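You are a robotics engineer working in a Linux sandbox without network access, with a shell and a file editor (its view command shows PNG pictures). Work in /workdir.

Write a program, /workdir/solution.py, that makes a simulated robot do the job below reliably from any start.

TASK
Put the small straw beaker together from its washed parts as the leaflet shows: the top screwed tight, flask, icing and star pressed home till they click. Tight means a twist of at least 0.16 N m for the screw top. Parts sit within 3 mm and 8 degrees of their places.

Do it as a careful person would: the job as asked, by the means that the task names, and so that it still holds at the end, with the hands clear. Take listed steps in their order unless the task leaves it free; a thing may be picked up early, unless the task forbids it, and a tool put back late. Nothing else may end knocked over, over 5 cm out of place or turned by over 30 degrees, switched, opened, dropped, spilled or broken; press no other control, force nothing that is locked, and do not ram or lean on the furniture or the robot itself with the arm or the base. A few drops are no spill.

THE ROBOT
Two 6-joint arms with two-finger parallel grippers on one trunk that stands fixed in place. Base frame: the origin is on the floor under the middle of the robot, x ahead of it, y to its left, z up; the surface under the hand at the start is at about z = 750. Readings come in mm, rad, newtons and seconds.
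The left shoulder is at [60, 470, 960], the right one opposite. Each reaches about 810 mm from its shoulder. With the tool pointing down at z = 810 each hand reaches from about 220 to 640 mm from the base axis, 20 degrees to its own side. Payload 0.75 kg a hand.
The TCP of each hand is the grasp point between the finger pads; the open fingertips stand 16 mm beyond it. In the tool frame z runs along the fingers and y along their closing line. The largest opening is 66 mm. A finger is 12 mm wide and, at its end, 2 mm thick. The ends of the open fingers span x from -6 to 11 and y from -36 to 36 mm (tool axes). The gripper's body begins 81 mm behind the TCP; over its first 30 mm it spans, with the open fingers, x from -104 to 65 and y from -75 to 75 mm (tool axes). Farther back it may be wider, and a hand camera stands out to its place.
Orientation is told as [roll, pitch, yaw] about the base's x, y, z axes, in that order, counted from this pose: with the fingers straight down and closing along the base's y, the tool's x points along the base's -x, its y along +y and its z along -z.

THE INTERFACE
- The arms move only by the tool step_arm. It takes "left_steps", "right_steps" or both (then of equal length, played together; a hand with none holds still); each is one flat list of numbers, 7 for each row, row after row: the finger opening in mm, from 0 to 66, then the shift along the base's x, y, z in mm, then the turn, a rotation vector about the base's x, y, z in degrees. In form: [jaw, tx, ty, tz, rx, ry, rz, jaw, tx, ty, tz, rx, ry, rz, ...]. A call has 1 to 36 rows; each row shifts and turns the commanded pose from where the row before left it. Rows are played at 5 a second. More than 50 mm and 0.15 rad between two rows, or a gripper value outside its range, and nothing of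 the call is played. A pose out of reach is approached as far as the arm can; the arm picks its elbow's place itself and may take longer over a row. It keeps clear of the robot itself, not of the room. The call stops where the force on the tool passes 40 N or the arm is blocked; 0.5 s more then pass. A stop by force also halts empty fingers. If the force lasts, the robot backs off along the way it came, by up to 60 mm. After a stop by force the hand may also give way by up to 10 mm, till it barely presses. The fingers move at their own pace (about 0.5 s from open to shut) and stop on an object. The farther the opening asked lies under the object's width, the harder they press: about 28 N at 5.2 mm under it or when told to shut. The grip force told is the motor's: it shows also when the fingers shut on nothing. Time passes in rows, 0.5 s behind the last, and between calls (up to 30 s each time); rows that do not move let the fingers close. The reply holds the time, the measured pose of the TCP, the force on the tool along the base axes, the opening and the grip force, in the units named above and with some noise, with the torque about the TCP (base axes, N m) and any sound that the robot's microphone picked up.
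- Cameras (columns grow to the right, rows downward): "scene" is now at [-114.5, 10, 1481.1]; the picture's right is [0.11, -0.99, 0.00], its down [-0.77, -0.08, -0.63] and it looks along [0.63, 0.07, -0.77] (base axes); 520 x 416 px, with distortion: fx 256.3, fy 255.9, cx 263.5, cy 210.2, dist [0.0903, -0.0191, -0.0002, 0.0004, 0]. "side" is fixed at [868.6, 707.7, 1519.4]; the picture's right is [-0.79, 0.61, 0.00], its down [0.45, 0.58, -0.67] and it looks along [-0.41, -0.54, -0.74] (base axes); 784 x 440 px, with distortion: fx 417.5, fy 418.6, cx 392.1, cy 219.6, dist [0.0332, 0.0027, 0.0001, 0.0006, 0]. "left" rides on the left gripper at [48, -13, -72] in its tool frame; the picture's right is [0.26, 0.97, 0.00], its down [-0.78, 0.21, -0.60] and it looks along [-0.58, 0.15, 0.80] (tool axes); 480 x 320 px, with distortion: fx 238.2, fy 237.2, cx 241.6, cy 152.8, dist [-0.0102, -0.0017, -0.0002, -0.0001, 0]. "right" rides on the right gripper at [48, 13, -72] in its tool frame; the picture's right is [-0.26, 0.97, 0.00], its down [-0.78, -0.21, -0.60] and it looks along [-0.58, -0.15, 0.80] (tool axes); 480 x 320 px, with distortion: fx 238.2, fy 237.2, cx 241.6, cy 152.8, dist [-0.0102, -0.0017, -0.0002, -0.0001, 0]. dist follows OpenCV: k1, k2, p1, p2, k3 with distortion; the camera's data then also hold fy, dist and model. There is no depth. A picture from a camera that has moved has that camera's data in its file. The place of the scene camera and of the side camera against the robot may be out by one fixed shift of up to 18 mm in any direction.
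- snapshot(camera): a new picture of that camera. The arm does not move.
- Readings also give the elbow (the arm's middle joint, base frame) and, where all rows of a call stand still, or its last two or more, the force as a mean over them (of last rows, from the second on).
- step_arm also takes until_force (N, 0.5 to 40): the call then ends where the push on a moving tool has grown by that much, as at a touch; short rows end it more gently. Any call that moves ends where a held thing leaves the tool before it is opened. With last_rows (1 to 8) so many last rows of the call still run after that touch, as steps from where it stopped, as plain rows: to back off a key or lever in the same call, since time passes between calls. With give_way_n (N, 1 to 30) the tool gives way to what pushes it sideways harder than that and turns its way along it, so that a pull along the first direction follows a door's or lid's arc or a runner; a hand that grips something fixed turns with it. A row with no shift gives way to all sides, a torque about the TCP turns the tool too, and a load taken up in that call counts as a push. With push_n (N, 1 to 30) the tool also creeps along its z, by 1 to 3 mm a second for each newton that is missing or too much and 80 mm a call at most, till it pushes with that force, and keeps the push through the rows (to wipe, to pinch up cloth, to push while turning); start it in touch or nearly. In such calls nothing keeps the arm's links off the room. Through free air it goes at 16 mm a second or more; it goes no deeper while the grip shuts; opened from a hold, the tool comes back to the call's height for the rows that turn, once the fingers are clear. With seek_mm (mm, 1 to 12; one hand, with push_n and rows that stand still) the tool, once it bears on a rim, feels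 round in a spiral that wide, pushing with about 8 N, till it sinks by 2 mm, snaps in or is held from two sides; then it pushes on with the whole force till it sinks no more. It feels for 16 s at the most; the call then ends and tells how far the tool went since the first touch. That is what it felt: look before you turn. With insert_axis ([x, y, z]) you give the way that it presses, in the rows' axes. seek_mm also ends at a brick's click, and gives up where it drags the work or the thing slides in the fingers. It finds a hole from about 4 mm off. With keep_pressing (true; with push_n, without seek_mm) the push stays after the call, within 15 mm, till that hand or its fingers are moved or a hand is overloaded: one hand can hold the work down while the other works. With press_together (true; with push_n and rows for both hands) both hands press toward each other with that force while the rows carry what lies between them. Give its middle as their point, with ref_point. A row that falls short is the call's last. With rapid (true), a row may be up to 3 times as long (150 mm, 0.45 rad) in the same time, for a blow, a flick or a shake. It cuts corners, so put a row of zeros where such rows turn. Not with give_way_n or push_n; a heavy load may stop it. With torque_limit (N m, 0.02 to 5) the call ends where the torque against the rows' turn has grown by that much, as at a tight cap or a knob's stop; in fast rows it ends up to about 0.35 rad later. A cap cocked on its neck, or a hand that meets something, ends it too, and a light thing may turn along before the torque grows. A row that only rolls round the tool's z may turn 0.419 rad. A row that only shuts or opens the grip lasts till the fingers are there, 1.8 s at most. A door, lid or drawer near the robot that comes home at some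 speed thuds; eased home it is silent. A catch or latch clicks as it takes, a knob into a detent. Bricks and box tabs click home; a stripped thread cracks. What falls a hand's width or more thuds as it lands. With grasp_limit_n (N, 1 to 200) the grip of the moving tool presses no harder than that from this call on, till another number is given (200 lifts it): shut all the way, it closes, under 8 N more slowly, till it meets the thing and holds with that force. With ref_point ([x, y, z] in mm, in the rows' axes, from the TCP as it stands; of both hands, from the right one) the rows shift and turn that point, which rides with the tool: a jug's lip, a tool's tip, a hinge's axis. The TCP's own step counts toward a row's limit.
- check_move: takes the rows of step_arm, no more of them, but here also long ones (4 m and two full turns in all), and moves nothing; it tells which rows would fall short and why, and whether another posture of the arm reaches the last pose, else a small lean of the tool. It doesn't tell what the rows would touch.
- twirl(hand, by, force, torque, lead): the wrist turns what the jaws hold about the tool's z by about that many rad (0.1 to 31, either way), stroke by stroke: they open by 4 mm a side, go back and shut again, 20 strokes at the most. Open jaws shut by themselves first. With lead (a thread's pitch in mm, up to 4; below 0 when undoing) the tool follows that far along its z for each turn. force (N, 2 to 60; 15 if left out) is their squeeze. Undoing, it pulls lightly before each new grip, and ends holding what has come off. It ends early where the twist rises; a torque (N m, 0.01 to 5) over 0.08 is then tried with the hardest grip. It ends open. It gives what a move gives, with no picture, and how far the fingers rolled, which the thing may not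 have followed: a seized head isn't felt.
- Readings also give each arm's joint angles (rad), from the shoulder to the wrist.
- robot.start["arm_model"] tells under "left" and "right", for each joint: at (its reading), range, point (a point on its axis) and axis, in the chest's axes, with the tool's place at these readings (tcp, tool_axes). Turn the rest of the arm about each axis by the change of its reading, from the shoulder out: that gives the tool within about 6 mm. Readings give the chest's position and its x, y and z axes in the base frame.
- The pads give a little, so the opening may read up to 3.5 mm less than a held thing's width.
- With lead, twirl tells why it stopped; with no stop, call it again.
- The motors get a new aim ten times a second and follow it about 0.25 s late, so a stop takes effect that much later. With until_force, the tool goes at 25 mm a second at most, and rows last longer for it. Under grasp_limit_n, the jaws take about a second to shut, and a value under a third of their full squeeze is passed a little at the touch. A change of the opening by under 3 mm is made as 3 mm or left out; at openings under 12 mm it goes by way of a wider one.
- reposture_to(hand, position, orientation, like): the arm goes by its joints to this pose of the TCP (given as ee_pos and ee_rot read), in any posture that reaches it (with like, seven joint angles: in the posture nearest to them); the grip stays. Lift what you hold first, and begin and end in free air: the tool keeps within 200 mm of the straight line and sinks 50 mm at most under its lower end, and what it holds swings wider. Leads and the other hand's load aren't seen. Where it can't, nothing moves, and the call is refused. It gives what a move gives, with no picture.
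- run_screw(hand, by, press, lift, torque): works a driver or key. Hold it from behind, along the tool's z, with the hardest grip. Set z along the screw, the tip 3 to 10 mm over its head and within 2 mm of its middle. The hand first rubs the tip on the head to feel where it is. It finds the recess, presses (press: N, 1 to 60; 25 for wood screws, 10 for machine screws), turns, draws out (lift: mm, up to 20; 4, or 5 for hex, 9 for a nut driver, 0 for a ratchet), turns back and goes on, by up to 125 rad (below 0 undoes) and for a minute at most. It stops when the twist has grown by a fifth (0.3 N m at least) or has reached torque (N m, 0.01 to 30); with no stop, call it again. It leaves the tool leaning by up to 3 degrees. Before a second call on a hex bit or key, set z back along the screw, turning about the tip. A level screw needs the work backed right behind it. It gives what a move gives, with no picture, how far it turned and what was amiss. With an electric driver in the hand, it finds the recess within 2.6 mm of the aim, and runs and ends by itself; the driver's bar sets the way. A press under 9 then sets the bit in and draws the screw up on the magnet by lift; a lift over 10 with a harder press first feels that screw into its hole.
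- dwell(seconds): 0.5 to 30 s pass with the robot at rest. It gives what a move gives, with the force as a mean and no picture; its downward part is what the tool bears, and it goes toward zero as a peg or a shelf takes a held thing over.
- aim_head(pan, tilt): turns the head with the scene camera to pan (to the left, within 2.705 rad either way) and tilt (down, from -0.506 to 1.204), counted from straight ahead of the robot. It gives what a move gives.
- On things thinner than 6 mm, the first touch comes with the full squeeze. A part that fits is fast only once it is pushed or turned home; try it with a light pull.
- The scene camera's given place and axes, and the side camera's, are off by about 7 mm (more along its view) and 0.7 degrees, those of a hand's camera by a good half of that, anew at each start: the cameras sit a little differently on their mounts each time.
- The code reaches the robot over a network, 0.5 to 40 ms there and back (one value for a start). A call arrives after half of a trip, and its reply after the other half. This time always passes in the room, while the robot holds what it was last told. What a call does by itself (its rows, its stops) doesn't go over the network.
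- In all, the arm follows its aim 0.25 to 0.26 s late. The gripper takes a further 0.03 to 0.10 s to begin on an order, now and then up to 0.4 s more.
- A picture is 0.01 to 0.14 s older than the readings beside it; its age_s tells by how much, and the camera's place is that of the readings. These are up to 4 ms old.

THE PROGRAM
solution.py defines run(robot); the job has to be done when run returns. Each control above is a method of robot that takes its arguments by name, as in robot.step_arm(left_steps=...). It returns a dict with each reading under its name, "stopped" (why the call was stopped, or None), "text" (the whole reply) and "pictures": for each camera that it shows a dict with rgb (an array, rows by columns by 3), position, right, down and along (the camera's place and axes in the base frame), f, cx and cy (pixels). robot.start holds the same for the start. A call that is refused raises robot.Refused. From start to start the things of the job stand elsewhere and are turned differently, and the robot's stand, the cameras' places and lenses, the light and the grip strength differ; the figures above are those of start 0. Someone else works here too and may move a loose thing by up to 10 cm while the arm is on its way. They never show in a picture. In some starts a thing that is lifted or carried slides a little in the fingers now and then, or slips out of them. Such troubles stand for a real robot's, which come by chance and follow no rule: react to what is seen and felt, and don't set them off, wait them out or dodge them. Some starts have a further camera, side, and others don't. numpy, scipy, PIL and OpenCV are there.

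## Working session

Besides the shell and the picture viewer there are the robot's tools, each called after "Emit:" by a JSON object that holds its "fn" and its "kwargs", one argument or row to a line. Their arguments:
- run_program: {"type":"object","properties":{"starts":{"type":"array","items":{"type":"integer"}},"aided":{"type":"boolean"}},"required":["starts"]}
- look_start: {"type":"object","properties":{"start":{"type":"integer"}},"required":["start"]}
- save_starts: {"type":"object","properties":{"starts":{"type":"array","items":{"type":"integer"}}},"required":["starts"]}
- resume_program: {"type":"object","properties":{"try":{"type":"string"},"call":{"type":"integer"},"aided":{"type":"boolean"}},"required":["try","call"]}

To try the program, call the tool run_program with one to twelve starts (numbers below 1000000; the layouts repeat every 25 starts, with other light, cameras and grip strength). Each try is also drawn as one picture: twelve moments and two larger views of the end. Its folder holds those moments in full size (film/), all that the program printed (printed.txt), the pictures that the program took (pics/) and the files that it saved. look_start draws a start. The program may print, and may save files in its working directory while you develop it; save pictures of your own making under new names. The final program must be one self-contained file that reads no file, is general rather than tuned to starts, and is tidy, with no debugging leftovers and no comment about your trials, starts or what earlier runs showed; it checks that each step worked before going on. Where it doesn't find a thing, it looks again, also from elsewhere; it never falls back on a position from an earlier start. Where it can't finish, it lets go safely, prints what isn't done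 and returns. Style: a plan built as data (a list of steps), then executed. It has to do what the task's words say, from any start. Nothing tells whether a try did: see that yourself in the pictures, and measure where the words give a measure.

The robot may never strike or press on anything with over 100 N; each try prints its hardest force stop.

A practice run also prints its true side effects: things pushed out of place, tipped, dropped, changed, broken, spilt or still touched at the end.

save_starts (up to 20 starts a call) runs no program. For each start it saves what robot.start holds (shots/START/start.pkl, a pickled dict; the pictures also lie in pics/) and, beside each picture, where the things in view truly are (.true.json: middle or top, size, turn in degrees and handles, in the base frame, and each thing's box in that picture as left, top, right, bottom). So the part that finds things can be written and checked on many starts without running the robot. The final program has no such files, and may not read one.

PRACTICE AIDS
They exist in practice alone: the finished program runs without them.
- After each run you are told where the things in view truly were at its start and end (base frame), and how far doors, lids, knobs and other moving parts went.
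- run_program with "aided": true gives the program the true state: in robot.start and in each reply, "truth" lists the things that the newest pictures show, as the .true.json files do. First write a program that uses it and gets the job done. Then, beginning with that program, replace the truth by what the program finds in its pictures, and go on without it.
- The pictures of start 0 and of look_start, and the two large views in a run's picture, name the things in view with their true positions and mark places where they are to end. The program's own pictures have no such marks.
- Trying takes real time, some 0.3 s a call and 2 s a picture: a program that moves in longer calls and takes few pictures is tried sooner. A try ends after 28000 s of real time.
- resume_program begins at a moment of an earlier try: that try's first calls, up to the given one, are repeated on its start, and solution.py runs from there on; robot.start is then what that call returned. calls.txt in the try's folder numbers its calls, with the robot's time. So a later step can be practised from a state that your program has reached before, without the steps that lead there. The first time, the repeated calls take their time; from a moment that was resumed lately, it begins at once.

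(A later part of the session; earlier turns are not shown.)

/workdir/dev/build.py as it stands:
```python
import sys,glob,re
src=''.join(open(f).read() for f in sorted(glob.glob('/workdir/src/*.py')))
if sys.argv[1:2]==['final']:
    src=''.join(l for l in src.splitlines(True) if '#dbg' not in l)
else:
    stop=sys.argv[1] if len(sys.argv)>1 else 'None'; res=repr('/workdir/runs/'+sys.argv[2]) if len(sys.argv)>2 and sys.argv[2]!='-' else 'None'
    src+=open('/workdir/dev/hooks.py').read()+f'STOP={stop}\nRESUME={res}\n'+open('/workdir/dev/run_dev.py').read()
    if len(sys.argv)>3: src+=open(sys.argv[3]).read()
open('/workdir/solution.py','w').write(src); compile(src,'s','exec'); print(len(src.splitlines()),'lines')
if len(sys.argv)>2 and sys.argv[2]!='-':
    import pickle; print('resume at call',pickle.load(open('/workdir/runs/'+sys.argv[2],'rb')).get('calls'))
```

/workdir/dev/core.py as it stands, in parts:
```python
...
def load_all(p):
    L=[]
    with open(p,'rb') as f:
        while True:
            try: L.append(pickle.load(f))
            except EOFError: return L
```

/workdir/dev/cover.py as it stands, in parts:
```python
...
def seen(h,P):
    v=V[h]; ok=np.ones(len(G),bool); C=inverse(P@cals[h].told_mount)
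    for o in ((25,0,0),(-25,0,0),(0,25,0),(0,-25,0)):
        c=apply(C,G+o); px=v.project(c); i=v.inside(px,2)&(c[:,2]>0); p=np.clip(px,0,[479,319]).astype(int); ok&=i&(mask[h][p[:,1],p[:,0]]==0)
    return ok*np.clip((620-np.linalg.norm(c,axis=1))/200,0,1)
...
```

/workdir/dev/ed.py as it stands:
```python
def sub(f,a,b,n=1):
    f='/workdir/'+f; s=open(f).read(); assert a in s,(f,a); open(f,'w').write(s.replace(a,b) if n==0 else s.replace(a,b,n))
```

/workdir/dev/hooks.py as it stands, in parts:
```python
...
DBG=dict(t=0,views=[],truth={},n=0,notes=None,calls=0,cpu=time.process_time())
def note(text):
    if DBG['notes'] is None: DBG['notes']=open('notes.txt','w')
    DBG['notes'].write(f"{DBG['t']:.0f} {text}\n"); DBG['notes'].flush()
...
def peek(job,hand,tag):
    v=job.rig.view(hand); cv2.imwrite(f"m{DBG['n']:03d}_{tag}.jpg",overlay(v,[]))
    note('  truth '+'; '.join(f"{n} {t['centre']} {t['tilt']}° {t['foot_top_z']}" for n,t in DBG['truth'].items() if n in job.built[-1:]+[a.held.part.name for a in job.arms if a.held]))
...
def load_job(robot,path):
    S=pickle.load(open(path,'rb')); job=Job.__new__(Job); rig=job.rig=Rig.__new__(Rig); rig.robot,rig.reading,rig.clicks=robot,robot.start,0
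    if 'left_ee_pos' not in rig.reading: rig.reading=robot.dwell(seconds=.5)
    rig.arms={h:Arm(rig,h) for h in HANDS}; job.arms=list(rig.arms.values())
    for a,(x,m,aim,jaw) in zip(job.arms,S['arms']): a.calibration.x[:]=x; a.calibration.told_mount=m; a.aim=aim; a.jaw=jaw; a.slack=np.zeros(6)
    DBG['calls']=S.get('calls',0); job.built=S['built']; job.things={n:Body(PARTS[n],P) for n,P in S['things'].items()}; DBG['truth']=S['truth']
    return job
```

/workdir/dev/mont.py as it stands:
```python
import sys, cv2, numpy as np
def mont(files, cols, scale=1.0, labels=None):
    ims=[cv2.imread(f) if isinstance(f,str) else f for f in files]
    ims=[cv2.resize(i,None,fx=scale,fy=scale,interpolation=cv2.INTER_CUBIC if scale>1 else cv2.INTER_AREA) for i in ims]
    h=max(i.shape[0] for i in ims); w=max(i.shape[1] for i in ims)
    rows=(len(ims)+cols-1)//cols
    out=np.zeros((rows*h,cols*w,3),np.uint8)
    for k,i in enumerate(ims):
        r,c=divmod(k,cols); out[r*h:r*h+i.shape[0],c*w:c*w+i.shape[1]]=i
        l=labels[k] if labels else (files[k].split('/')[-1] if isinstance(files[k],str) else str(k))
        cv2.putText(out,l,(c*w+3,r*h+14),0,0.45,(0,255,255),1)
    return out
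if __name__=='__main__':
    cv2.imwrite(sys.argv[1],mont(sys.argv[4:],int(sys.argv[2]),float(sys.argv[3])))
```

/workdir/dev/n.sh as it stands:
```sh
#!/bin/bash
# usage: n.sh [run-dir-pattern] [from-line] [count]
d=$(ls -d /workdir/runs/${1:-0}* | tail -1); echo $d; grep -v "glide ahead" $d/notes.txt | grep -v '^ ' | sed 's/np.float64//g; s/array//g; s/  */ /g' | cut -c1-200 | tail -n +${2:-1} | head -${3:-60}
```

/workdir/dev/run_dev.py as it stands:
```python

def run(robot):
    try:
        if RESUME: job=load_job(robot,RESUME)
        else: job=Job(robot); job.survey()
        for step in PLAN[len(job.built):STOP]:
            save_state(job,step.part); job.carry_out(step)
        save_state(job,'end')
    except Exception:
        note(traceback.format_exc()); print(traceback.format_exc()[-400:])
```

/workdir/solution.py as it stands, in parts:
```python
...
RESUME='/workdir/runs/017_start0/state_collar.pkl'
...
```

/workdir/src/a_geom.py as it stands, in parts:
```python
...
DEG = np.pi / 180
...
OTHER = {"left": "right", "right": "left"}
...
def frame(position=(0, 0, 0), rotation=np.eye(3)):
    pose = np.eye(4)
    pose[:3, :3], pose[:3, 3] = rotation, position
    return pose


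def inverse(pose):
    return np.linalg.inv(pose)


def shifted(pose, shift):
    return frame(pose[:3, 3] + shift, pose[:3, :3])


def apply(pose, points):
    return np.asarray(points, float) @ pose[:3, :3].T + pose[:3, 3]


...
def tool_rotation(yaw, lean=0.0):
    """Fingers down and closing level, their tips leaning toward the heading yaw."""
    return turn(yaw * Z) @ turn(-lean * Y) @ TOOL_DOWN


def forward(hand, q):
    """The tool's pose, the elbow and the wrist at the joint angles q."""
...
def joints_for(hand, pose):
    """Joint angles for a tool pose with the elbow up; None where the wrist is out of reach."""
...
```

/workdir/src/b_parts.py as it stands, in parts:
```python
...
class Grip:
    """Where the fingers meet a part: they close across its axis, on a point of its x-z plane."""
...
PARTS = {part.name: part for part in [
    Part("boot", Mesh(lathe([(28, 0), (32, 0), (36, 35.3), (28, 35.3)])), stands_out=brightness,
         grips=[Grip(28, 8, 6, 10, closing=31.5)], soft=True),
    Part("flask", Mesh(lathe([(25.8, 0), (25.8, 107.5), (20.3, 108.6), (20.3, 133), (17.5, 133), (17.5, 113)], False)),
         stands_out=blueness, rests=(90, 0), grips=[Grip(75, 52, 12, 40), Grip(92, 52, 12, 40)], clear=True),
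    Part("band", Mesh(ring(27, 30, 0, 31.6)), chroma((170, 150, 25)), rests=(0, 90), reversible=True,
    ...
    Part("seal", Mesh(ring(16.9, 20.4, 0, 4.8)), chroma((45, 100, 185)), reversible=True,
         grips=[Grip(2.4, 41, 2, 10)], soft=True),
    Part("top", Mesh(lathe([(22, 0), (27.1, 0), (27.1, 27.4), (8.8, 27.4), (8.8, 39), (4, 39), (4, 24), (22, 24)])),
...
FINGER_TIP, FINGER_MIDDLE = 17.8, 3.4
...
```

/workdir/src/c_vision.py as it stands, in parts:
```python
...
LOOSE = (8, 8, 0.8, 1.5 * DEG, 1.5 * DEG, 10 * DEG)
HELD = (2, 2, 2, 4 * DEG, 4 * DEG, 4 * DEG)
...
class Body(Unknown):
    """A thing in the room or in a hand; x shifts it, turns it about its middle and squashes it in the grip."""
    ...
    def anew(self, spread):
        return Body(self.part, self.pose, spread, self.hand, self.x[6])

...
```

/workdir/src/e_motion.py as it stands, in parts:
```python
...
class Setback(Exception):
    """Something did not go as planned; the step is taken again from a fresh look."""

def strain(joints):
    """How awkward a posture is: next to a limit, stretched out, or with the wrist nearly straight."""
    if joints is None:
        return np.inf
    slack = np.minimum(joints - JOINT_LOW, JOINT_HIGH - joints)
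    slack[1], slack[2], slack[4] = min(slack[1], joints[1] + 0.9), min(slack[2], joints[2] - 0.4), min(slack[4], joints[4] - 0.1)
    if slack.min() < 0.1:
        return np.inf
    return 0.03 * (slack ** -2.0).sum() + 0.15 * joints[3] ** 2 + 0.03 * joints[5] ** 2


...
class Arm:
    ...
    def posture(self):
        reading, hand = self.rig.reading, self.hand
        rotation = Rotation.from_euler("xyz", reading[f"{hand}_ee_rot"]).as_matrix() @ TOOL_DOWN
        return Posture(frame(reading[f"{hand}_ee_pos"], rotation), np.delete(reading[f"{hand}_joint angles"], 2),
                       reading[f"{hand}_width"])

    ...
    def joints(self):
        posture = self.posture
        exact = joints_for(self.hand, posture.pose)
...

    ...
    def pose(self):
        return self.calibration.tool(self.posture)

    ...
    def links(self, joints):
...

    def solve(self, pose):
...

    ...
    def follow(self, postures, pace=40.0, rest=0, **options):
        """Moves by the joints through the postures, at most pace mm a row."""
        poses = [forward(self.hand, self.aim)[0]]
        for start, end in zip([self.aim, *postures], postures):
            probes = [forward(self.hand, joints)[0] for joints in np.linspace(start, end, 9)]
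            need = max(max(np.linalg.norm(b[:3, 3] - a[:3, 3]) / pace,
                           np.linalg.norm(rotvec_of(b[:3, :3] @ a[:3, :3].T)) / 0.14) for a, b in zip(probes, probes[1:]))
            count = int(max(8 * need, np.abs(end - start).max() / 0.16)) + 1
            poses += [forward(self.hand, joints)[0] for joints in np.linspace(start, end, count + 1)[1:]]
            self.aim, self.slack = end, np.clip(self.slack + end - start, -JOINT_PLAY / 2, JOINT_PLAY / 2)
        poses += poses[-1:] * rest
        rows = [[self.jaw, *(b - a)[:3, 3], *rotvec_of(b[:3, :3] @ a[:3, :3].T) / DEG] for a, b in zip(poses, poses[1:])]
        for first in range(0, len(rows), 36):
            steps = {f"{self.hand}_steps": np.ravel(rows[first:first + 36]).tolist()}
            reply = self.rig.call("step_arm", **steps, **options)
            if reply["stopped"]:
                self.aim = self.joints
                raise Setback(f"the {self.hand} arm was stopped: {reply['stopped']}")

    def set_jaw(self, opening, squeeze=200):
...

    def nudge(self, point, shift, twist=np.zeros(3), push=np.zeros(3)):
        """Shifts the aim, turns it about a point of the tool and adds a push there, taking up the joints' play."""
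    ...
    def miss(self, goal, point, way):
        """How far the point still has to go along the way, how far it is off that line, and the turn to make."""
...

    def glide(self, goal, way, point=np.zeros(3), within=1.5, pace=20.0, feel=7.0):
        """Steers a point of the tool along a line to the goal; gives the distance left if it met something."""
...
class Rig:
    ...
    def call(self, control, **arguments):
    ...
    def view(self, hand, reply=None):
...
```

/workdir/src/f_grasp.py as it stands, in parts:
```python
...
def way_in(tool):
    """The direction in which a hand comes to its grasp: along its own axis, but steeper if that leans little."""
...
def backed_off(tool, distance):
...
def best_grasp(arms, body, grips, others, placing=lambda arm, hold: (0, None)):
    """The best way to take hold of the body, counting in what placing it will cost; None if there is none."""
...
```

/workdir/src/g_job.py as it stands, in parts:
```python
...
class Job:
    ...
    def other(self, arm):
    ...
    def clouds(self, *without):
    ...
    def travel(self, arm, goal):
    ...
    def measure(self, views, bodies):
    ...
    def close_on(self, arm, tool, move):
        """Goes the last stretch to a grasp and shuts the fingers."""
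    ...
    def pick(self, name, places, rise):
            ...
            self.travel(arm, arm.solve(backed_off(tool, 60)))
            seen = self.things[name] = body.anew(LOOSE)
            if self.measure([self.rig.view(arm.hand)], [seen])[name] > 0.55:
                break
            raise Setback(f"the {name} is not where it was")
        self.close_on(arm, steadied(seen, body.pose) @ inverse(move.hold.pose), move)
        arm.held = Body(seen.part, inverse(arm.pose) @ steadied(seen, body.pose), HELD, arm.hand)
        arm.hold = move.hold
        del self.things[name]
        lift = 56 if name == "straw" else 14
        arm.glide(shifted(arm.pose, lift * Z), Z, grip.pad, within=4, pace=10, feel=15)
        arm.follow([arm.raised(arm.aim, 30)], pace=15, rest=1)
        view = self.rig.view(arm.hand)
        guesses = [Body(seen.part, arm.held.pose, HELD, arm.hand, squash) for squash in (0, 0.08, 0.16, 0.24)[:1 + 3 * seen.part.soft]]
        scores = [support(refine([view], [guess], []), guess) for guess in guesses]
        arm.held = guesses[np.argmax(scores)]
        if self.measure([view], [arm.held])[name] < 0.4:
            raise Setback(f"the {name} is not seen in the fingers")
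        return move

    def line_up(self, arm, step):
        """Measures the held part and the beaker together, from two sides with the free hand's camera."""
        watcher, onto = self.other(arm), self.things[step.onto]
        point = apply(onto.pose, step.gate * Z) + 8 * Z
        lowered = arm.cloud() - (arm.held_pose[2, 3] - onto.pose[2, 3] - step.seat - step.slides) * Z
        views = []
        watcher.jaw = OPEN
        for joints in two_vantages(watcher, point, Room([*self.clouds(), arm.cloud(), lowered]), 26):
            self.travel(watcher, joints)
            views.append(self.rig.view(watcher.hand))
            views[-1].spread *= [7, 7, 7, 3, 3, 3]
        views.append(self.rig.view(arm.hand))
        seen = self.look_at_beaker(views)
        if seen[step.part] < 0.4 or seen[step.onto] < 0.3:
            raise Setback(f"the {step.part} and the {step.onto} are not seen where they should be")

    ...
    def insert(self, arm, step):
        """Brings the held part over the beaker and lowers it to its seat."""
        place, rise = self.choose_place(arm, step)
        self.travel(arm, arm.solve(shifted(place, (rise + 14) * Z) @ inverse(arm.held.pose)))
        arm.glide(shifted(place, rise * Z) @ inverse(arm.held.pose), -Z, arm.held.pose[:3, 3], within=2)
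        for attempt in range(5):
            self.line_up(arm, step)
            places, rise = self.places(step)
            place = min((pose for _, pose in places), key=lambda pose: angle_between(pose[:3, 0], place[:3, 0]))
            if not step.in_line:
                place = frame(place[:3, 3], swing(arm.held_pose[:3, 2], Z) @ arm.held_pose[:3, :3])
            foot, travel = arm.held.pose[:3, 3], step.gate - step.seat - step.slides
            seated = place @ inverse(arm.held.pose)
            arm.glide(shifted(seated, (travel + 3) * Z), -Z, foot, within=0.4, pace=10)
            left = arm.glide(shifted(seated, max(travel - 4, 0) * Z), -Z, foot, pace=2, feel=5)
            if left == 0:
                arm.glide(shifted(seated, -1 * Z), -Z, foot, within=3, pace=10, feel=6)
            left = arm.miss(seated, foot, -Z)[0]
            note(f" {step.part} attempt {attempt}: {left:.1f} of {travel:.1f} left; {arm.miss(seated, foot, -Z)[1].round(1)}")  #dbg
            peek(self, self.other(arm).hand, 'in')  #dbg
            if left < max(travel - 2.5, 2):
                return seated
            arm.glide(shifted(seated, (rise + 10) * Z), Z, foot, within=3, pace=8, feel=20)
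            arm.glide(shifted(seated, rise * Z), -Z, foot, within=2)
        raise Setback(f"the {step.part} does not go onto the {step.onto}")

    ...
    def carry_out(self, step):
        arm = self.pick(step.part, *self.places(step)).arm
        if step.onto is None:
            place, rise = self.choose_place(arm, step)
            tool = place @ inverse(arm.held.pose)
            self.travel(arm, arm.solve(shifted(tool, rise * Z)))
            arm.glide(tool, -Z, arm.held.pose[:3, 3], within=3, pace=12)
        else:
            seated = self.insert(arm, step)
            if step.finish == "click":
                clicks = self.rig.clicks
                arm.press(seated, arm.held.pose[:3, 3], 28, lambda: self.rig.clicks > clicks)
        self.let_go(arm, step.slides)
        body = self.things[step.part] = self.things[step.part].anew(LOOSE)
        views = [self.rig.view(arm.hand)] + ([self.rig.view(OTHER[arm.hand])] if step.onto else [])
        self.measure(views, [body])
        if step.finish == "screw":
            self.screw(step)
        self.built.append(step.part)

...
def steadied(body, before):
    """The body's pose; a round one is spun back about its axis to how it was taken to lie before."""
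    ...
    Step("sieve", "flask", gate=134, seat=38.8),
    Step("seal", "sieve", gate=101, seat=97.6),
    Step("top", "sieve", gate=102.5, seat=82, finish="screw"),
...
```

```bash
cd /workdir; tail -n 45 runs/019_start0/notes.txt | grep "glide a" | tail -9 | cut -c1-90; cat > dev/x_seal.py <<'E'

def run(robot):
  try:
    job=load_job(robot,RESUME); arm=job.arms[1]
    def st(tag):
        peek(job,'right',tag); t=DBG['truth']['seal']; note(f"{tag} w {arm.posture.width} F {job.rig.reading['right_gripper_force']} f {arm.force} tip {apply(arm.pose,[3.4,0,17.8]).round(1)} truth {t['centre']} {t['tilt']} {t['foot_top_z']}")
    body=job.things['seal']; PARTS['seal'].grips=[Grip(2.4,41,4,15)]
    move=best_grasp([arm],body,PARTS['seal'].grips,job.clouds('seal')); tool=body.pose@inverse(move.hold.pose); note(f"{tool[:3,2]}")
    job.travel(arm,arm.solve(backed_off(tool,60))); seen=job.things['seal']=body.anew(LOOSE); job.measure([job.rig.view('right')],[seen])
    tool=steadied(seen,body.pose)@inverse(move.hold.pose); job.close_on(arm,tool,move); st('shut')
    for k in range(5):
        arm.nudge(move.hold.grip.pad,2.5*Z); st(f'up{k}')
  except Exception: note(traceback.format_exc()); st('end')
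E
python dev/build.py 8 019_start0/state_seal.pkl dev/x_seal.py
```

```text
396    glide ahead 8.9 off [ 1.9 -0.2  0.5] twist 0.0 push 2.3
397    glide ahead 4.0 off [ 0.8 -2.  -0.2] twist 0.0 push 2.9
398    glide ahead 3.1 off [-1.3 -0.6 -0.5] twist 0.0 push 2.4
398    glide ahead 1.7 off [-1.5 -0.3 -0.5] twist 0.0 push 0.4
399    glide ahead -0.3 off [-0.8  1.1 -0. ] twist 0.0 push 0.3
400    glide ahead -2.2 off [2.4 2.2 1.2] twist 0.0 push 2.2
400    glide ahead -1.4 off [0.6 0.8 0.4] twist 0.0 push 2.0
403    glide ahead 14.0 off [0. 0. 0.] twist 0.0 push -0.9
405    glide ahead 9.1 off [0.6 0.4 0. ] twist 0.0 push 1.9
1473 lines
resume at call 352
```

Emit:
{"fn": "resume_program", "kwargs": {
  "try": "019_start0",
  "call": 352,
  "aided": true
}}

```text
start 0: the program ran to its end; ended at 407 s after 26 calls; force stops 0; side effects: sip board is still touched; picture: runs/020_start0/film.png
truly, at the start (base frame, mm): striped boot middle [393.0, 200.0, 767.0], turned -32.0 degrees; grip band middle [623.0, 553.0, 766.0], turned 165.0 degrees; handle collar middle [380.0, -79.0, 782.0], turned 105.0 degrees; fruit sieve middle [532.0, 298.0, 801.0], turned 67.0 degrees; seal ring middle [523.0, -30.0, 774.0], turned -95.0 degrees; straw middle [592.0, -226.0, 828.0], turned -95.0 degrees; carrying loop middle [515.0, -123.0, 774.0], turned -95.0 degrees; small flask middle [431.0, 482.0, 776.0], turned -87.0 degrees; screw top middle [542.0, 65.0, 770.0], turned 173.0 degrees; icing dome middle [528.0, 497.0, 759.0], turned -134.0 degrees; small star cap middle [374.0, -298.0, 757.0], turned 24.0 degrees; drying board middle [555.0, -128.0, 791.0], turned -95.0 degrees
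truly, at the end (base frame, mm): striped boot middle [301.0, 51.0, 767.0], turned -40.0 degrees; grip band middle [301.0, 51.0, 801.0], turned 74.0 degrees; handle collar middle [302.0, 51.0, 837.0], turned -1.0 degrees; fruit sieve middle [301.0, 51.0, 845.0], turned 29.0 degrees; seal ring middle [523.0, -29.0, 778.0], turned -101.0 degrees; straw middle [591.0, -225.0, 828.0], turned -95.0 degrees; carrying loop middle [515.0, -123.0, 775.0], turned -95.0 degrees; small flask middle [301.0, 51.0, 822.0], turned -171.0 degrees; screw top middle [542.0, 65.0, 770.0], turned 173.0 degrees; icing dome middle [528.0, 497.0, 759.0], turned -134.0 degrees; small star cap middle [374.0, -298.0, 757.0], turned 24.0 degrees; drying board middle [555.0, -127.0, 791.0], turned -95.0 degrees; leaflet middle [774.0, 226.0, 883.0], turned -92.0 degrees
```

```bash
cd /workdir; dev/n.sh | grep -v "truth sieve"; rm -f view/a.png; python - <<'E'
import sys,glob,cv2; sys.path.insert(0,'dev')
from mont import mont
F=sorted(glob.glob('runs/020_start0/m0*.jpg'))[1:]
cv2.imwrite('view/a.png',mont([cv2.imread(f)[150:450,280:720] for f in F],3,1,[f[-12:] for f in F]))
E
```

```text
/workdir/runs/020_start0
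0 [ 0.41661219 0.27684352 -0.86590528]
391 m001 0.91 seal at [522.2 -28.7 772.3] tilt 0.3 d [ 0.1 -0.1 0.6] [ 0.1 -0.2 -0.7] sq 0.00 true-est [ 0.8 -1.3 -0.7] tilt 0
404 shut 39.6 force 13.9 at ((0.5093387817735946), ([-0.90869273, -2.06199006, -0.69172741]))
404 shut w 39.6 F 13.9 f [-2.6 -2.1 1. ] tip [524.6 -25.6 772.5] truth [524.0, -29.0, 775.0] 0 [772.0, 777.0]
404 up0 w 39.6 F 13.4 f [-0.1 0.9 -1.3] tip [523.5 -25.8 772.4] truth [523.0, -29.0, 775.0] 0 [772.0, 777.0]
405 up1 w 39.6 F 13.3 f [ 0.5 1.2 -1.8] tip [523.2 -26. 772.4] truth [522.0, -29.0, 775.0] 0 [772.0, 777.0]
406 up2 w 39.6 F 13.7 f [-0.7 -0.6 -1.6] tip [522.7 -26.2 773.3] truth [522.0, -30.0, 776.0] 1 [773.0, 779.0]
407 >> stopped in row 1 (right hand): the held thing left the tool; the commanded pose is now the measured one
407 Traceback (most recent call last):
<run_path>.Setback: the right arm was stopped: stopped in row 1 (right hand): the held thing left the tool; the commanded pose is now the measured one

407 end w 30.1 F 12.9 f [ 0.2 0.6 -0.7] tip [523.1 -26.1 776.7] truth [523.0, -29.0, 778.0] 0 [776.0, 781.0]
```

View /workdir/view/a.png

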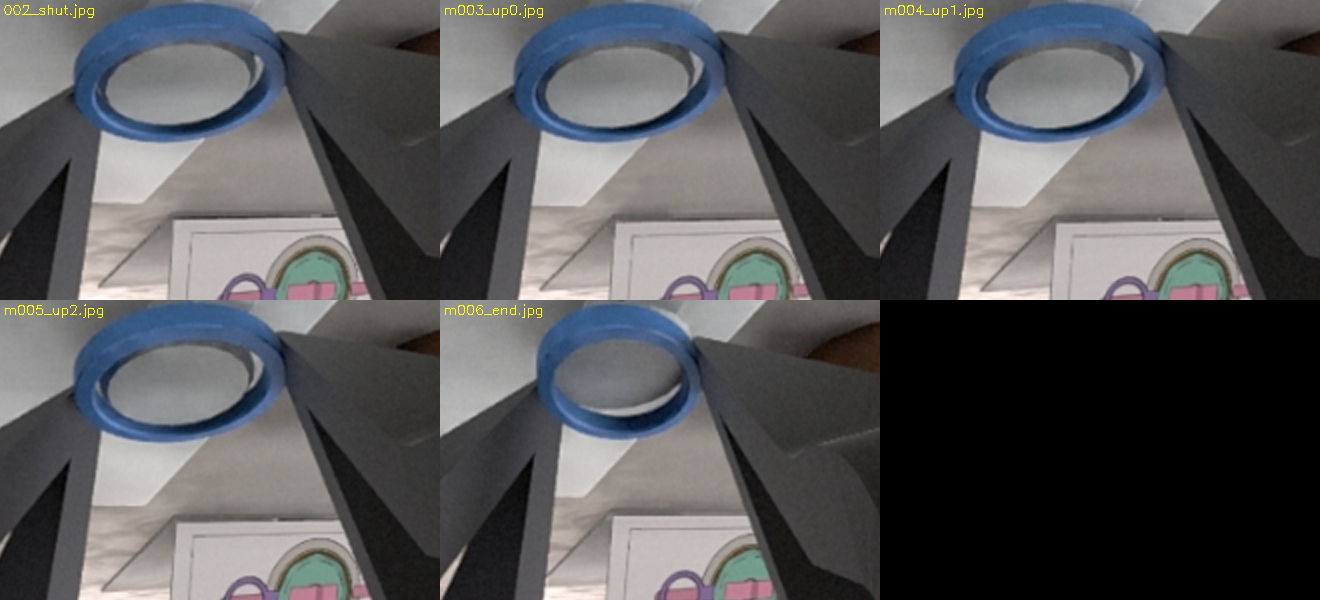

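```bash
cd /workdir; cat > dev/x_seal.py <<'E'

def run(robot):
  try:
    job=load_job(robot,RESUME); arm=job.arms[1]
    def st(tag):
        peek(job,'right',tag); t=DBG['truth']['seal']; note(f"{tag} w {arm.posture.width} F {job.rig.reading['right_gripper_force']} f {arm.force} tip {apply(arm.pose,[3.4,0,17.8]).round(1)} truth {t['centre']} {t['tilt']} {t['foot_top_z']}")
    body=job.things['seal']; PARTS['seal'].grips=[Grip(2.4,41,4,6)]
    move=best_grasp([arm],body,PARTS['seal'].grips,job.clouds('seal')); tool=body.pose@inverse(move.hold.pose); note(f"{tool[:3,2]}")
    job.travel(arm,arm.solve(backed_off(tool,60))); seen=job.things['seal']=body.anew(LOOSE); job.measure([job.rig.view('right')],[seen])
    tool=steadied(seen,body.pose)@inverse(move.hold.pose); job.close_on(arm,tool,move); st('shut')
    for k in range(5):
        try: arm.nudge(move.hold.grip.pad,12*Z)
        except Setback: pass
        st(f'up{k}')
    job.rig.call('dwell',seconds=10); st('wait')
    arm.set_jaw(0,15); st('15N'); arm.set_jaw(0,28); st('28N')
  except Exception: note(traceback.format_exc()); st('end')
E
python dev/build.py 8 019_start0/state_seal.pkl dev/x_seal.py
```

```text
1477 lines
resume at call 352
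```

Emit:
{"fn": "resume_program", "kwargs": {
  "try": "019_start0",
  "call": 352,
  "aided": true
}}

```text
start 0: the program ran to its end; ended at 423 s after 34 calls; force stops 0; side effects: sip seal is still touched; picture: runs/021_start0/film.png
truly, at the start (base frame, mm): striped boot middle [393.0, 200.0, 767.0], turned -32.0 degrees; grip band middle [623.0, 553.0, 766.0], turned 165.0 degrees; handle collar middle [380.0, -79.0, 782.0], turned 105.0 degrees; fruit sieve middle [532.0, 298.0, 801.0], turned 67.0 degrees; seal ring middle [523.0, -30.0, 774.0], turned -95.0 degrees; straw middle [592.0, -226.0, 828.0], turned -95.0 degrees; carrying loop middle [515.0, -123.0, 774.0], turned -95.0 degrees; small flask middle [431.0, 482.0, 776.0], turned -87.0 degrees; screw top middle [542.0, 65.0, 770.0], turned 173.0 degrees; icing dome middle [528.0, 497.0, 759.0], turned -134.0 degrees; small star cap middle [374.0, -298.0, 757.0], turned 24.0 degrees; drying board middle [555.0, -128.0, 791.0], turned -95.0 degrees
truly, at the end (base frame, mm): striped boot middle [301.0, 51.0, 767.0], turned -40.0 degrees; grip band middle [301.0, 51.0, 801.0], turned 74.0 degrees; handle collar middle [302.0, 51.0, 837.0], turned -1.0 degrees; fruit sieve middle [301.0, 51.0, 845.0], turned 29.0 degrees; seal ring middle [527.0, -26.0, 816.0], turned -101.0 degrees; straw middle [592.0, -226.0, 828.0], turned -95.0 degrees; carrying loop middle [515.0, -123.0, 774.0], turned -95.0 degrees; small flask middle [301.0, 51.0, 822.0], turned -171.0 degrees; screw top middle [542.0, 65.0, 770.0], turned 173.0 degrees; icing dome middle [528.0, 497.0, 759.0], turned -134.0 degrees; small star cap middle [374.0, -298.0, 757.0], turned 24.0 degrees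; drying board middle [555.0, -128.0, 791.0], turned -95.0 degrees; leaflet middle [774.0, 226.0, 883.0], turned -92.0 degrees
```

```bash
cd /workdir; dev/n.sh | grep -v "truth sieve"; rm -f view/a.png; python - <<'E'
import sys,glob,cv2; sys.path.insert(0,'dev')
from mont import mont
F=sorted(glob.glob('runs/021_start0/m0*.jpg'))[1:]
cv2.imwrite('view/a.png',mont([cv2.imread(f)[120:380,300:660] for f in F],5,.8,[f[-12:] for f in F]))
E
```

```text
/workdir/runs/021_start0
0 [ 0.41661219 0.27684352 -0.86590528]
391 m001 0.94 seal at [522.3 -28.9 772.3] tilt 0.4 d [ 0.1 -0.2 0.5] [ 0.2 -0.3 -1.2] sq -0.00 true-est [ 0.7 -1.1 -0.7] tilt 0
404 shut 40.1 force 4.5 at ((-0.0983391947510721), ([-0.2401325 , 0.26016942, -0.02033989]))
404 shut w 40.1 F 4.5 f [-2.7 -3.9 1.1] tip [524.2 -28. 771.2] truth [524.0, -31.0, 775.0] 0 [772.0, 777.0]
407 >> stopped in row 2 (right hand): the held thing left the tool; the commanded pose is now the measured one
407 up0 w 19.4 F 5.1 f [0.3 0.4 0. ] tip [525.3 -25.2 783.4] truth [528.0, -25.0, 779.0] 0 [776.0, 781.0]
408 up1 w 19.4 F 5.2 f [ 1.7 0.9 -2.1] tip [522.7 -27.6 782.4] truth [526.0, -28.0, 778.0] 0 [776.0, 781.0]
408 up2 w 19.4 F 4.9 f [ 0.8 -1. -1.9] tip [520.9 -28.3 791.2] truth [524.0, -29.0, 787.0] 1 [785.0, 790.0]
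409 up3 w 19.4 F 5.5 f [-0.3 -0.4 -1.1] tip [520.5 -28.4 802.9] truth [524.0, -29.0, 799.0] 1 [796.0, 802.0]
410 up4 w 19.4 F 5.1 f [-1.5 0.2 -2.2] tip [520.7 -27.1 814.3] truth [525.0, -27.0, 811.0] 1 [808.0, 813.0]
420 wait w 19.4 F 4.7 f [ 0.7 0.4 -1.6] tip [522.6 -25.9 818.9] truth [526.0, -26.0, 815.0] 0 [813.0, 818.0]
422 15N w 17.8 F 13.1 f [ 1. 1.1 -0.8] tip [523.1 -25.3 820.1] truth [527.0, -26.0, 816.0] 0 [813.0, 819.0]
423 28N w 17.3 F 28.1 f [-0.6 0.8 -0.6] tip [522.9 -25.6 820.1] truth [527.0, -26.0, 816.0] 0 [813.0, 819.0]
```

View /workdir/view/a.png

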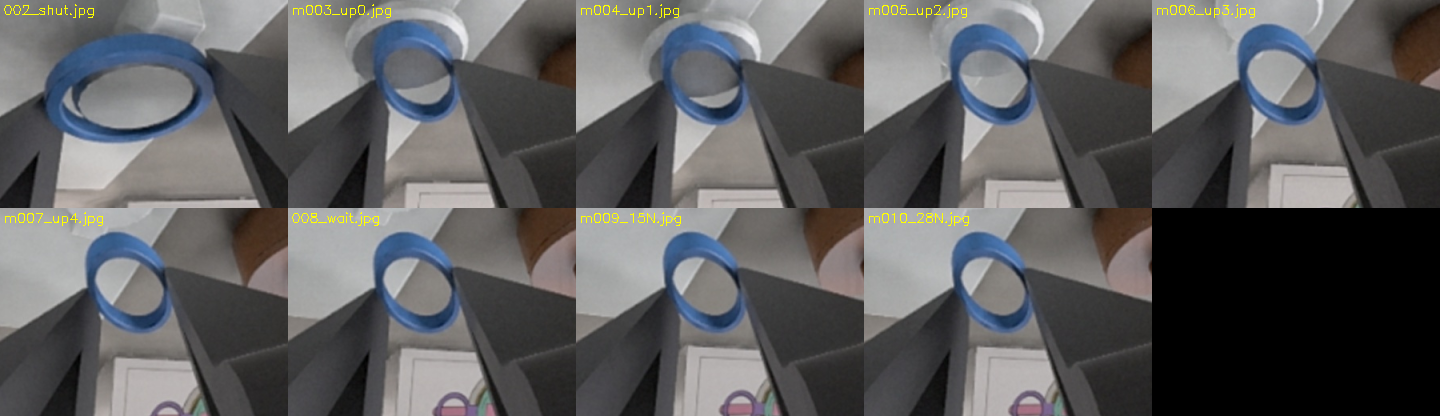

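```bash
cd /workdir; cat > dev/t2.py <<'E'
from core import *
np.set_printoptions(precision=1)
L=load_all(f'runs/021_start0/joints.pkl')
for l in L[-12:]: print(l[1],l[7],(l[2]-joints_for(l[0],l[3]))*1e3,l[3][:3,3],forward(l[0],l[2])[0][:3,3])
E
python dev/t2.py; cat > dev/e1.py <<'E'
from ed import sub
sub('src/e_motion.py','''def strain(joints):''','''class Slip(Setback):
    """What the fingers held has left them."""


def strain(joints):''')
sub('src/e_motion.py','''                self.aim = self.joints
                raise Setback(f"the {self.hand} arm was stopped: {reply['stopped']}")''','''                self.aim = self.joints
                raise (Slip if "left the tool" in reply["stopped"] else Setback)(f"the {self.hand} arm {reply['stopped']}")''')
sub('src/b_parts.py','grips=[Grip(2.4, 41, 2, 10)], soft=True),','grips=[Grip(2.4, 41, 4, 6)], soft=True),')
sub('src/g_job.py','''        del self.things[name]
''','''        del self.things[name]
        if name == "seal":
            self.ease_off(arm)
''')
sub('src/g_job.py','''        guesses = [Body(seen.part, arm.held.pose, HELD, arm.hand, squash) for squash in (0, 0.08, 0.16, 0.24)[:1 + 3 * seen.part.soft]]
''','''        squashes = [0.5] if name == "seal" else [0, 0.08, 0.16, 0.24] if seen.part.soft else [0]
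        guesses = [Body(seen.part, arm.held.pose, HELD, arm.hand, squash) for squash in squashes]
''')
sub('src/g_job.py','''    def line_up(self''','''    def ease_off(self, arm):
        """Lifts the seal slowly off its peg. Once free it folds, and the fingers follow it over the peg's edge."""
        start, pad = arm.pose, arm.hold.grip.pad
        for _ in range(30):
            try:
                arm.nudge(pad, 0.5 * arm.miss(start, pad, Z)[1] + 1.2 * Z)
            except Slip:
                pass
            note(f"   ease {arm.miss(start, pad, Z)[:2]} w {arm.posture.width}")  #dbg
            if arm.posture.width < 27:
                break
        arm.set_jaw(0, 20)
        if not 14 < arm.posture.width < 25:
            raise Setback("the seal did not come off its peg")
        arm.held = Body(arm.held.part, inverse(arm.pose) @ shifted(start, 4.5 * Z) @ arm.held.pose, HELD, arm.hand)

    def square_up(self, arm, seat):
        """Shuts the fingers round the seal and the flange under it, one way and across, to centre the one on the other."""
        heads = sorted(np.arange(0, 360, 15) * DEG, key=lambda yaw: sum(
            strain(arm.solve(frame(seat[:3, 3], tool_rotation(yaw + across)))) for across in (0, np.pi / 2)))
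        for yaw in (heads[0], heads[0] + np.pi / 2):
            rotation = tool_rotation(yaw)
            tool = frame(seat[:3, 3] - rotation @ [FINGER_MIDDLE, 0, FINGER_TIP - 3], rotation)
            arm.jaw = 54
            self.travel(arm, arm.solve(shifted(tool, 24 * Z)))
            arm.glide(shifted(tool, 12 * Z), -Z, within=1.5)
            arm.glide(tool, -Z, within=1.2, pace=5)
            arm.set_jaw(0, 6)
            peek(self, OTHER[arm.hand], 'sq'); note(f"square {arm.posture.width} {DBG['truth']['seal']}")  #dbg
            arm.set_jaw(54)
            arm.glide(shifted(tool, 20 * Z), Z, within=4, pace=10)

    def line_up(self''')
sub('src/g_job.py','''        if step.finish == "screw":
''','''        if step.finish == "square":
            self.square_up(arm, shifted(self.things[step.onto].pose, step.seat * Z))
        if step.finish == "screw":
''')
sub('src/g_job.py','gate=101, seat=97.6),','gate=101, seat=97.6, slides=3.4, finish="square"),')
sub('src/g_job.py','''            left = arm.glide(shifted(seated, max(travel - 4, 0) * Z), -Z, foot, pace=2, feel=5)
            if left == 0:''','''            left = arm.glide(shifted(seated, max(travel - 4, 0) * Z), -Z, foot, within=1.5 if travel else 0.6, pace=2, feel=5)
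            if left == 0 and travel:''')
E
python dev/e1.py; python dev/build.py 8 019_start0/state_seal.pkl
```

```text
399.0 1 [  3.1  11.5 -38.6 -23.2  20.3  18.1] [516.7 -22.6 787.9] [522.3 -18.5 793.4]
399.7 1 [  5.6  12.2 -36.7 -21.5  15.9  25.2] [517.  -22.8 787.5] [521.2 -17.3 792.2]
400.4 1 [  8.4  11.3 -36.2 -18.5  14.3  19.3] [517.2 -23.2 786. ] [520.1 -16.  791.2]
401.1 1 [  9.7  11.5 -36.8 -19.6  15.7  21.4] [517.1 -22.9 786. ] [519.4 -15.2 791.2]
403.9 3 [  7.8  10.8 -35.3 -16.5  14.3  18.9] [516.6 -22.2 786. ] [519.4 -15.2 791.2]
406.8 2 [  7.5 -13.2 -29.3 -18.3  22.1  24.5] [517.7 -19.6 798.2] [521.3 -12.9 816. ]
407.5 1 [  0.1 -19.1  -3.   -0.4   3.6  -5.5] [515.6 -22.  797.2] [517.9 -19.7 810.2]
408.3 1 [ -0.4 -22.3  -4.4  -5.4  -1.4  -1.2] [514.3 -22.8 806.1] [518.2 -19.8 822.3]
409.0 1 [ -0.3 -20.1  -9.7  -6.6   1.8   0.2] [514.1 -23.  817.8] [518.4 -19.9 834.3]
409.8 1 [ -0.8 -23.5  -5.   -9.3   1.1   5.5] [514.6 -21.9 829.2] [518.7 -20.  846.3]
421.5 3 [  0.3 -18.9   2.1 -11.5   2.1   9.3] [516.8 -20.2 834.9] [518.7 -20.  846.3]
422.6 3 [  0.5 -18.8   3.  -12.1  -1.    5.9] [516.7 -20.5 835. ] [518.7 -20.  846.3]
1501 lines
resume at call 352
```

Emit:
{"fn": "resume_program", "kwargs": {
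  "try": "019_start0",
  "call": 352,
  "aided": true
}}

```text
start 0: the program ran to its end; ended at 419 s after 37 calls; force stops 0; side effects: sip seal is still touched; picture: runs/022_start0/film.png
truly, at the start (base frame, mm): striped boot middle [393.0, 200.0, 767.0], turned -32.0 degrees; grip band middle [623.0, 553.0, 766.0], turned 165.0 degrees; handle collar middle [380.0, -79.0, 782.0], turned 105.0 degrees; fruit sieve middle [532.0, 298.0, 801.0], turned 67.0 degrees; seal ring middle [523.0, -30.0, 774.0], turned -95.0 degrees; straw middle [592.0, -226.0, 828.0], turned -95.0 degrees; carrying loop middle [515.0, -123.0, 774.0], turned -95.0 degrees; small flask middle [431.0, 482.0, 776.0], turned -87.0 degrees; screw top middle [542.0, 65.0, 770.0], turned 173.0 degrees; icing dome middle [528.0, 497.0, 759.0], turned -134.0 degrees; small star cap middle [374.0, -298.0, 757.0], turned 24.0 degrees; drying board middle [555.0, -128.0, 791.0], turned -95.0 degrees
truly, at the end (base frame, mm): striped boot middle [301.0, 51.0, 767.0], turned -40.0 degrees; grip band middle [301.0, 51.0, 801.0], turned 74.0 degrees; handle collar middle [302.0, 51.0, 837.0], turned -1.0 degrees; fruit sieve middle [301.0, 51.0, 845.0], turned 29.0 degrees; seal ring middle [534.0, -48.0, 780.0], turned -77.0 degrees; straw middle [592.0, -226.0, 828.0], turned -95.0 degrees; carrying loop middle [516.0, -124.0, 774.0], turned -95.0 degrees; small flask middle [301.0, 51.0, 822.0], turned -171.0 degrees; screw top middle [542.0, 65.0, 770.0], turned 173.0 degrees; icing dome middle [528.0, 497.0, 759.0], turned -134.0 degrees; small star cap middle [374.0, -298.0, 757.0], turned 24.0 degrees; drying board middle [555.0, -128.0, 791.0],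 turned -95.0 degrees; leaflet middle [774.0, 226.0, 883.0], turned -92.0 degrees
^^^^^^
  File "solution.py", line 1329, in carry_out
    arm = self.pick(step.part, *self.places(step)).arm
          ~~~~~~~~~^^^^^^^^^^^^^^^^^^^^^^^^^^^^^^^
  File "solution.py", line 1220, in pick
    self.ease_off(arm)
    ~~~~~~~~~~~~~^^^^^
  File "solution.py", line 1246, in ease_off
    raise Setback("the seal did not come off its peg")
<run_path>.Setback: the seal did not come off its peg
```

```bash
cd /workdir; dev/n.sh 0 4 200 | grep -v " m0.* \(boot\|band\|collar\|flask\) at" | cut -c1-170
```

```text
/workdir/runs/022_start0
405 shut 40.1 force 3.7 at ((0.4000419018099211), ([0.11348814, 1.21064184, 0.28285659]))
406 ease ((0.41324629654877754), ([ 1.57653378, -0.00319291, 0. ])) w 40.3
407 ease ((-0.39285342506559573), ([ 1.07145593, -0.40485065, 0. ])) w 40.1
408 ease ((-3.035640406400489), ([ 0.13495974, -1.12765981, 0. ])) w 38.3
409 ease ((-3.278238595829862), ([ 0.42271996, -1.16159798, 0. ])) w 39.4
410 ease ((-3.07821430443812), ([ 0.70044059, -0.81995161, 0. ])) w 40.0
411 ease ((-2.8943641377099993), ([ 0.42749781, -0.13139692, 0. ])) w 40.0
412 ease ((-3.176635888028727), ([0.00424612, 0.10520233, 0. ])) w 40.0
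413 ease ((-7.356490771029939), ([-1.28721515, -0.13726598, 0. ])) w 39.2
414 ease ((-7.123289848548893), ([-1.20911747, 0.76491628, 0. ])) w 39.8
414 ease ((-6.931099032341422), ([-0.13085035, 0.98384677, 0. ])) w 39.8
415 ease ((-8.20137876529941), ([-0.35180935, 1.4374265 , 0. ])) w 38.2
416 ease ((-9.014896258034923), ([-0.57025038, 0.92121206, 0. ])) w 37.4
417 >> stopped in row 1 (right hand): the held thing left the tool; the commanded pose is now the measured one
417 ease ((-12.29669880231586), ([-0.53379963, -0.0405565 , 0. ])) w 30.4
418 ease ((-11.794565456521013), ([0.15045253, 0.34712418, 0. ])) w 22.3
419 Traceback (most recent call last):
<run_path>.Setback: the seal did not come off its peg
```

```bash
cd /workdir; cat > dev/x_seal.py <<'E'

def run(robot):
  try:
    job=load_job(robot,RESUME); arm=job.arms[1]
    def st(tag):
        peek(job,'right',tag); t=DBG['truth']['seal']; note(f"{tag} w {arm.posture.width} F {job.rig.reading['right_gripper_force']} tip {apply(arm.pose,[3.4,0,17.8]).round(1)} truth {t['centre']} {t['tilt']} {t['foot_top_z']} board {DBG['truth']['board']['centre']}")
    body=job.things['seal']; PARTS['seal'].grips=[Grip(2.4,41,4,6)]
    move=best_grasp([arm],body,PARTS['seal'].grips,job.clouds('seal')); tool=body.pose@inverse(move.hold.pose); note(f"{tool[:3,2]}")
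    job.travel(arm,arm.solve(backed_off(tool,60))); seen=job.things['seal']=body.anew(LOOSE); job.measure([job.rig.view('right')],[seen])
    tool=steadied(seen,body.pose)@inverse(move.hold.pose); pad=move.hold.grip.pad
    for force,pace in ((200,40),(200,8),(14,40),(200,3)):
        move.hold.grip.squeeze=force; job.close_on(arm,tool,move); st(f'shut {force} {pace}')
        arm.nudge(pad,1.0*Z)
        try: arm.follow([arm.solve(shifted(arm.links(arm.aim)[0],36*Z))],pace=pace,rest=1)
        except Setback: pass
        st('up')
        arm.glide(shifted(tool,20*Z),Z,pad,within=3); st('up2')
        if arm.posture.width>10:
            arm.glide(shifted(tool,6*Z),-Z,pad,within=.6)
        arm.set_jaw(60); arm.glide(backed_off(tool,40),-way_in(tool),pad,within=5); st('back')
  except Exception: note(traceback.format_exc()); st('end')
E
python dev/build.py 8 019_start0/state_seal.pkl dev/x_seal.py
```

```text
1522 lines
resume at call 352
```

Emit:
{"fn": "resume_program", "kwargs": {
  "try": "019_start0",
  "call": 352,
  "aided": true
}}

```text
start 0: the program ran to its end; ended at 430 s after 51 calls; force stops 0; side effects: sip board is still touched; sip seal is still touched; picture: runs/023_start0/film.png
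truly, at the start (base frame, mm): striped boot middle [393.0, 200.0, 767.0], turned -32.0 degrees; grip band middle [623.0, 553.0, 766.0], turned 165.0 degrees; handle collar middle [380.0, -79.0, 782.0], turned 105.0 degrees; fruit sieve middle [532.0, 298.0, 801.0], turned 67.0 degrees; seal ring middle [523.0, -30.0, 774.0], turned -95.0 degrees; straw middle [592.0, -226.0, 828.0], turned -95.0 degrees; carrying loop middle [515.0, -123.0, 774.0], turned -95.0 degrees; small flask middle [431.0, 482.0, 776.0], turned -87.0 degrees; screw top middle [542.0, 65.0, 770.0], turned 173.0 degrees; icing dome middle [528.0, 497.0, 759.0], turned -134.0 degrees; small star cap middle [374.0, -298.0, 757.0], turned 24.0 degrees; drying board middle [555.0, -128.0, 791.0], turned -95.0 degrees
truly, at the end (base frame, mm): striped boot middle [301.0, 51.0, 767.0], turned -40.0 degrees; grip band middle [301.0, 51.0, 801.0], turned 74.0 degrees; handle collar middle [302.0, 51.0, 837.0], turned -1.0 degrees; fruit sieve middle [301.0, 51.0, 845.0], turned 29.0 degrees; seal ring middle [526.0, -25.0, 778.0], turned -100.0 degrees; straw middle [593.0, -227.0, 828.0], turned -95.0 degrees; carrying loop middle [515.0, -124.0, 774.0], turned -94.0 degrees; small flask middle [301.0, 51.0, 822.0], turned -171.0 degrees; screw top middle [542.0, 65.0, 770.0], turned 173.0 degrees; icing dome middle [528.0, 497.0, 759.0], turned -134.0 degrees; small star cap middle [374.0, -298.0, 757.0], turned 24.0 degrees; drying board middle [555.0, -129.0, 791.0], turned -94.0 degrees; leaflet middle [774.0, 226.0, 883.0], turned -92.0 degrees
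```

```bash
cd /workdir; dev/n.sh 0 3 | grep -v "truth sieve\|force"
```

```text
/workdir/runs/023_start0
402 shut 200 40 w 39.4 F 27.8 tip [523.7 -27.8 771.7] truth [524.0, -30.0, 775.0] 1 [772.0, 778.0] board [556.0, -128.0, 791.0]
404 >> stopped in row 2 (right hand): the held thing left the tool; the commanded pose is now the measured one
404 up w 0.0 F 21.9 tip [519.5 -31. 798.4] truth [521.0, -22.0, 776.0] 32 [761.0, 790.0] board [555.0, -129.0, 791.0]
410 up2 w 0.0 F 22.1 tip [523.8 -27.3 790.9] truth [524.0, -20.0, 772.0] 35 [754.0, 789.0] board [555.0, -129.0, 791.0]
415 back w 59.8 F 0.1 tip [512.8 -34.4 809.7] truth [524.0, -20.0, 772.0] 35 [754.0, 789.0] board [555.0, -129.0, 791.0]
430 Traceback (most recent call last):
<run_path>.Setback: the fingers missed

430 end w 32.2 F 27.9 tip [523.1 -27.1 770.6] truth [526.0, -25.0, 778.0] 73 [757.0, 799.0] board [555.0, -129.0, 791.0]
```

```bash
cd /workdir; cat > dev/x_seal.py <<'E'

def run(robot):
  try:
    job=load_job(robot,RESUME); arm=job.arms[1]
    def st(tag):
        peek(job,'right',tag); t=DBG['truth']['seal']; note(f"{tag} w {arm.posture.width} F {job.rig.reading['right_gripper_force']} f {arm.force} tip {apply(arm.pose,pad).round(1)} truth {t['centre']} {t['tilt']} {t['foot_top_z']} board {DBG['truth']['board']['centre']}")
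    pad=np.array([7.5,0,17.8]); R=tool_rotation(40*DEG,30*DEG)
    def tool_at(P,r,z): return frame(P[:3,3]+z*Z+r*R[:,1]-R@pad,R)
    job.travel(arm,arm.solve(backed_off(tool_at(job.things['seal'].pose,20,5),50)))
    for k in range(3):
        arm.set_jaw(40); seen=job.things['seal']=job.things['seal'].anew(LOOSE); job.measure([job.rig.view('right')],[seen]); P=seen.pose.copy(); P[2,3]=772
        r=20.0; arm.jaw=13; T=tool_at(P,r,4.2)
        arm.glide(shifted(T,8*Z),-Z,pad,within=.7); left=arm.glide(shifted(T,-.7*Z),-Z,pad,within=1,pace=2.5,feel=4); st(f'touch {left:.1f}')
        arm.set_jaw(5); st('half')
        arm.nudge(pad,-2*Z); arm.nudge(pad,-1.5*Z); st('down')
        arm.set_jaw(0); st('shut')
        try: arm.glide(shifted(arm.pose,18*Z),Z,pad,within=4,pace=6)
        except Setback: pass
        st('up')
        if DBG['truth']['seal']['centre'][2]>782:
            b=arm.held=Body(PARTS['seal'],inverse(arm.pose)@shifted(P,18*Z),HELD,'right'); job.measure([job.rig.view('right')],[b])
            arm.glide(shifted(P,7*Z)@inverse(b.pose),-Z,pad,within=.6);  arm.glide(shifted(P,2*Z)@inverse(b.pose),-Z,pad,pace=2,feel=4); arm.held=None
        arm.set_jaw(9); arm.glide(shifted(T,12*Z),Z,pad,within=5); arm.glide(backed_off(T,50),-way_in(T),pad,within=5)
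  except Exception: note(traceback.format_exc()); st('end')
E
python dev/build.py 8 019_start0/state_seal.pkl dev/x_seal.py
```

```text
1525 lines
resume at call 352
```

Emit:
{"fn": "resume_program", "kwargs": {
  "try": "019_start0",
  "call": 352,
  "aided": true
}}

```text
start 0: the program ran to its end; ended at 516 s after 181 calls; force stops 0; side effects: none; picture: runs/024_start0/film.png
truly, at the start (base frame, mm): striped boot middle [393.0, 200.0, 767.0], turned -32.0 degrees; grip band middle [623.0, 553.0, 766.0], turned 165.0 degrees; handle collar middle [380.0, -79.0, 782.0], turned 105.0 degrees; fruit sieve middle [532.0, 298.0, 801.0], turned 67.0 degrees; seal ring middle [523.0, -30.0, 774.0], turned -95.0 degrees; straw middle [592.0, -226.0, 828.0], turned -95.0 degrees; carrying loop middle [515.0, -123.0, 774.0], turned -95.0 degrees; small flask middle [431.0, 482.0, 776.0], turned -87.0 degrees; screw top middle [542.0, 65.0, 770.0], turned 173.0 degrees; icing dome middle [528.0, 497.0, 759.0], turned -134.0 degrees; small star cap middle [374.0, -298.0, 757.0], turned 24.0 degrees; drying board middle [555.0, -128.0, 791.0], turned -95.0 degrees
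truly, at the end (base frame, mm): striped boot middle [301.0, 51.0, 767.0], turned -40.0 degrees; grip band middle [301.0, 51.0, 801.0], turned 74.0 degrees; handle collar middle [302.0, 51.0, 837.0], turned -1.0 degrees; fruit sieve middle [301.0, 51.0, 845.0], turned 29.0 degrees; seal ring middle [519.0, -35.0, 774.0], turned -94.0 degrees; straw middle [592.0, -229.0, 828.0], turned -94.0 degrees; carrying loop middle [514.0, -127.0, 774.0], turned -94.0 degrees; small flask middle [301.0, 51.0, 822.0], turned -171.0 degrees; screw top middle [542.0, 65.0, 770.0], turned 173.0 degrees; icing dome middle [528.0, 497.0, 759.0], turned -134.0 degrees; small star cap middle [374.0, -298.0, 757.0], turned 24.0 degrees; drying board middle [554.0, -131.0, 791.0], turned -94.0 degrees; leaflet middle [774.0, 226.0, 883.0], turned -92.0 degrees
```

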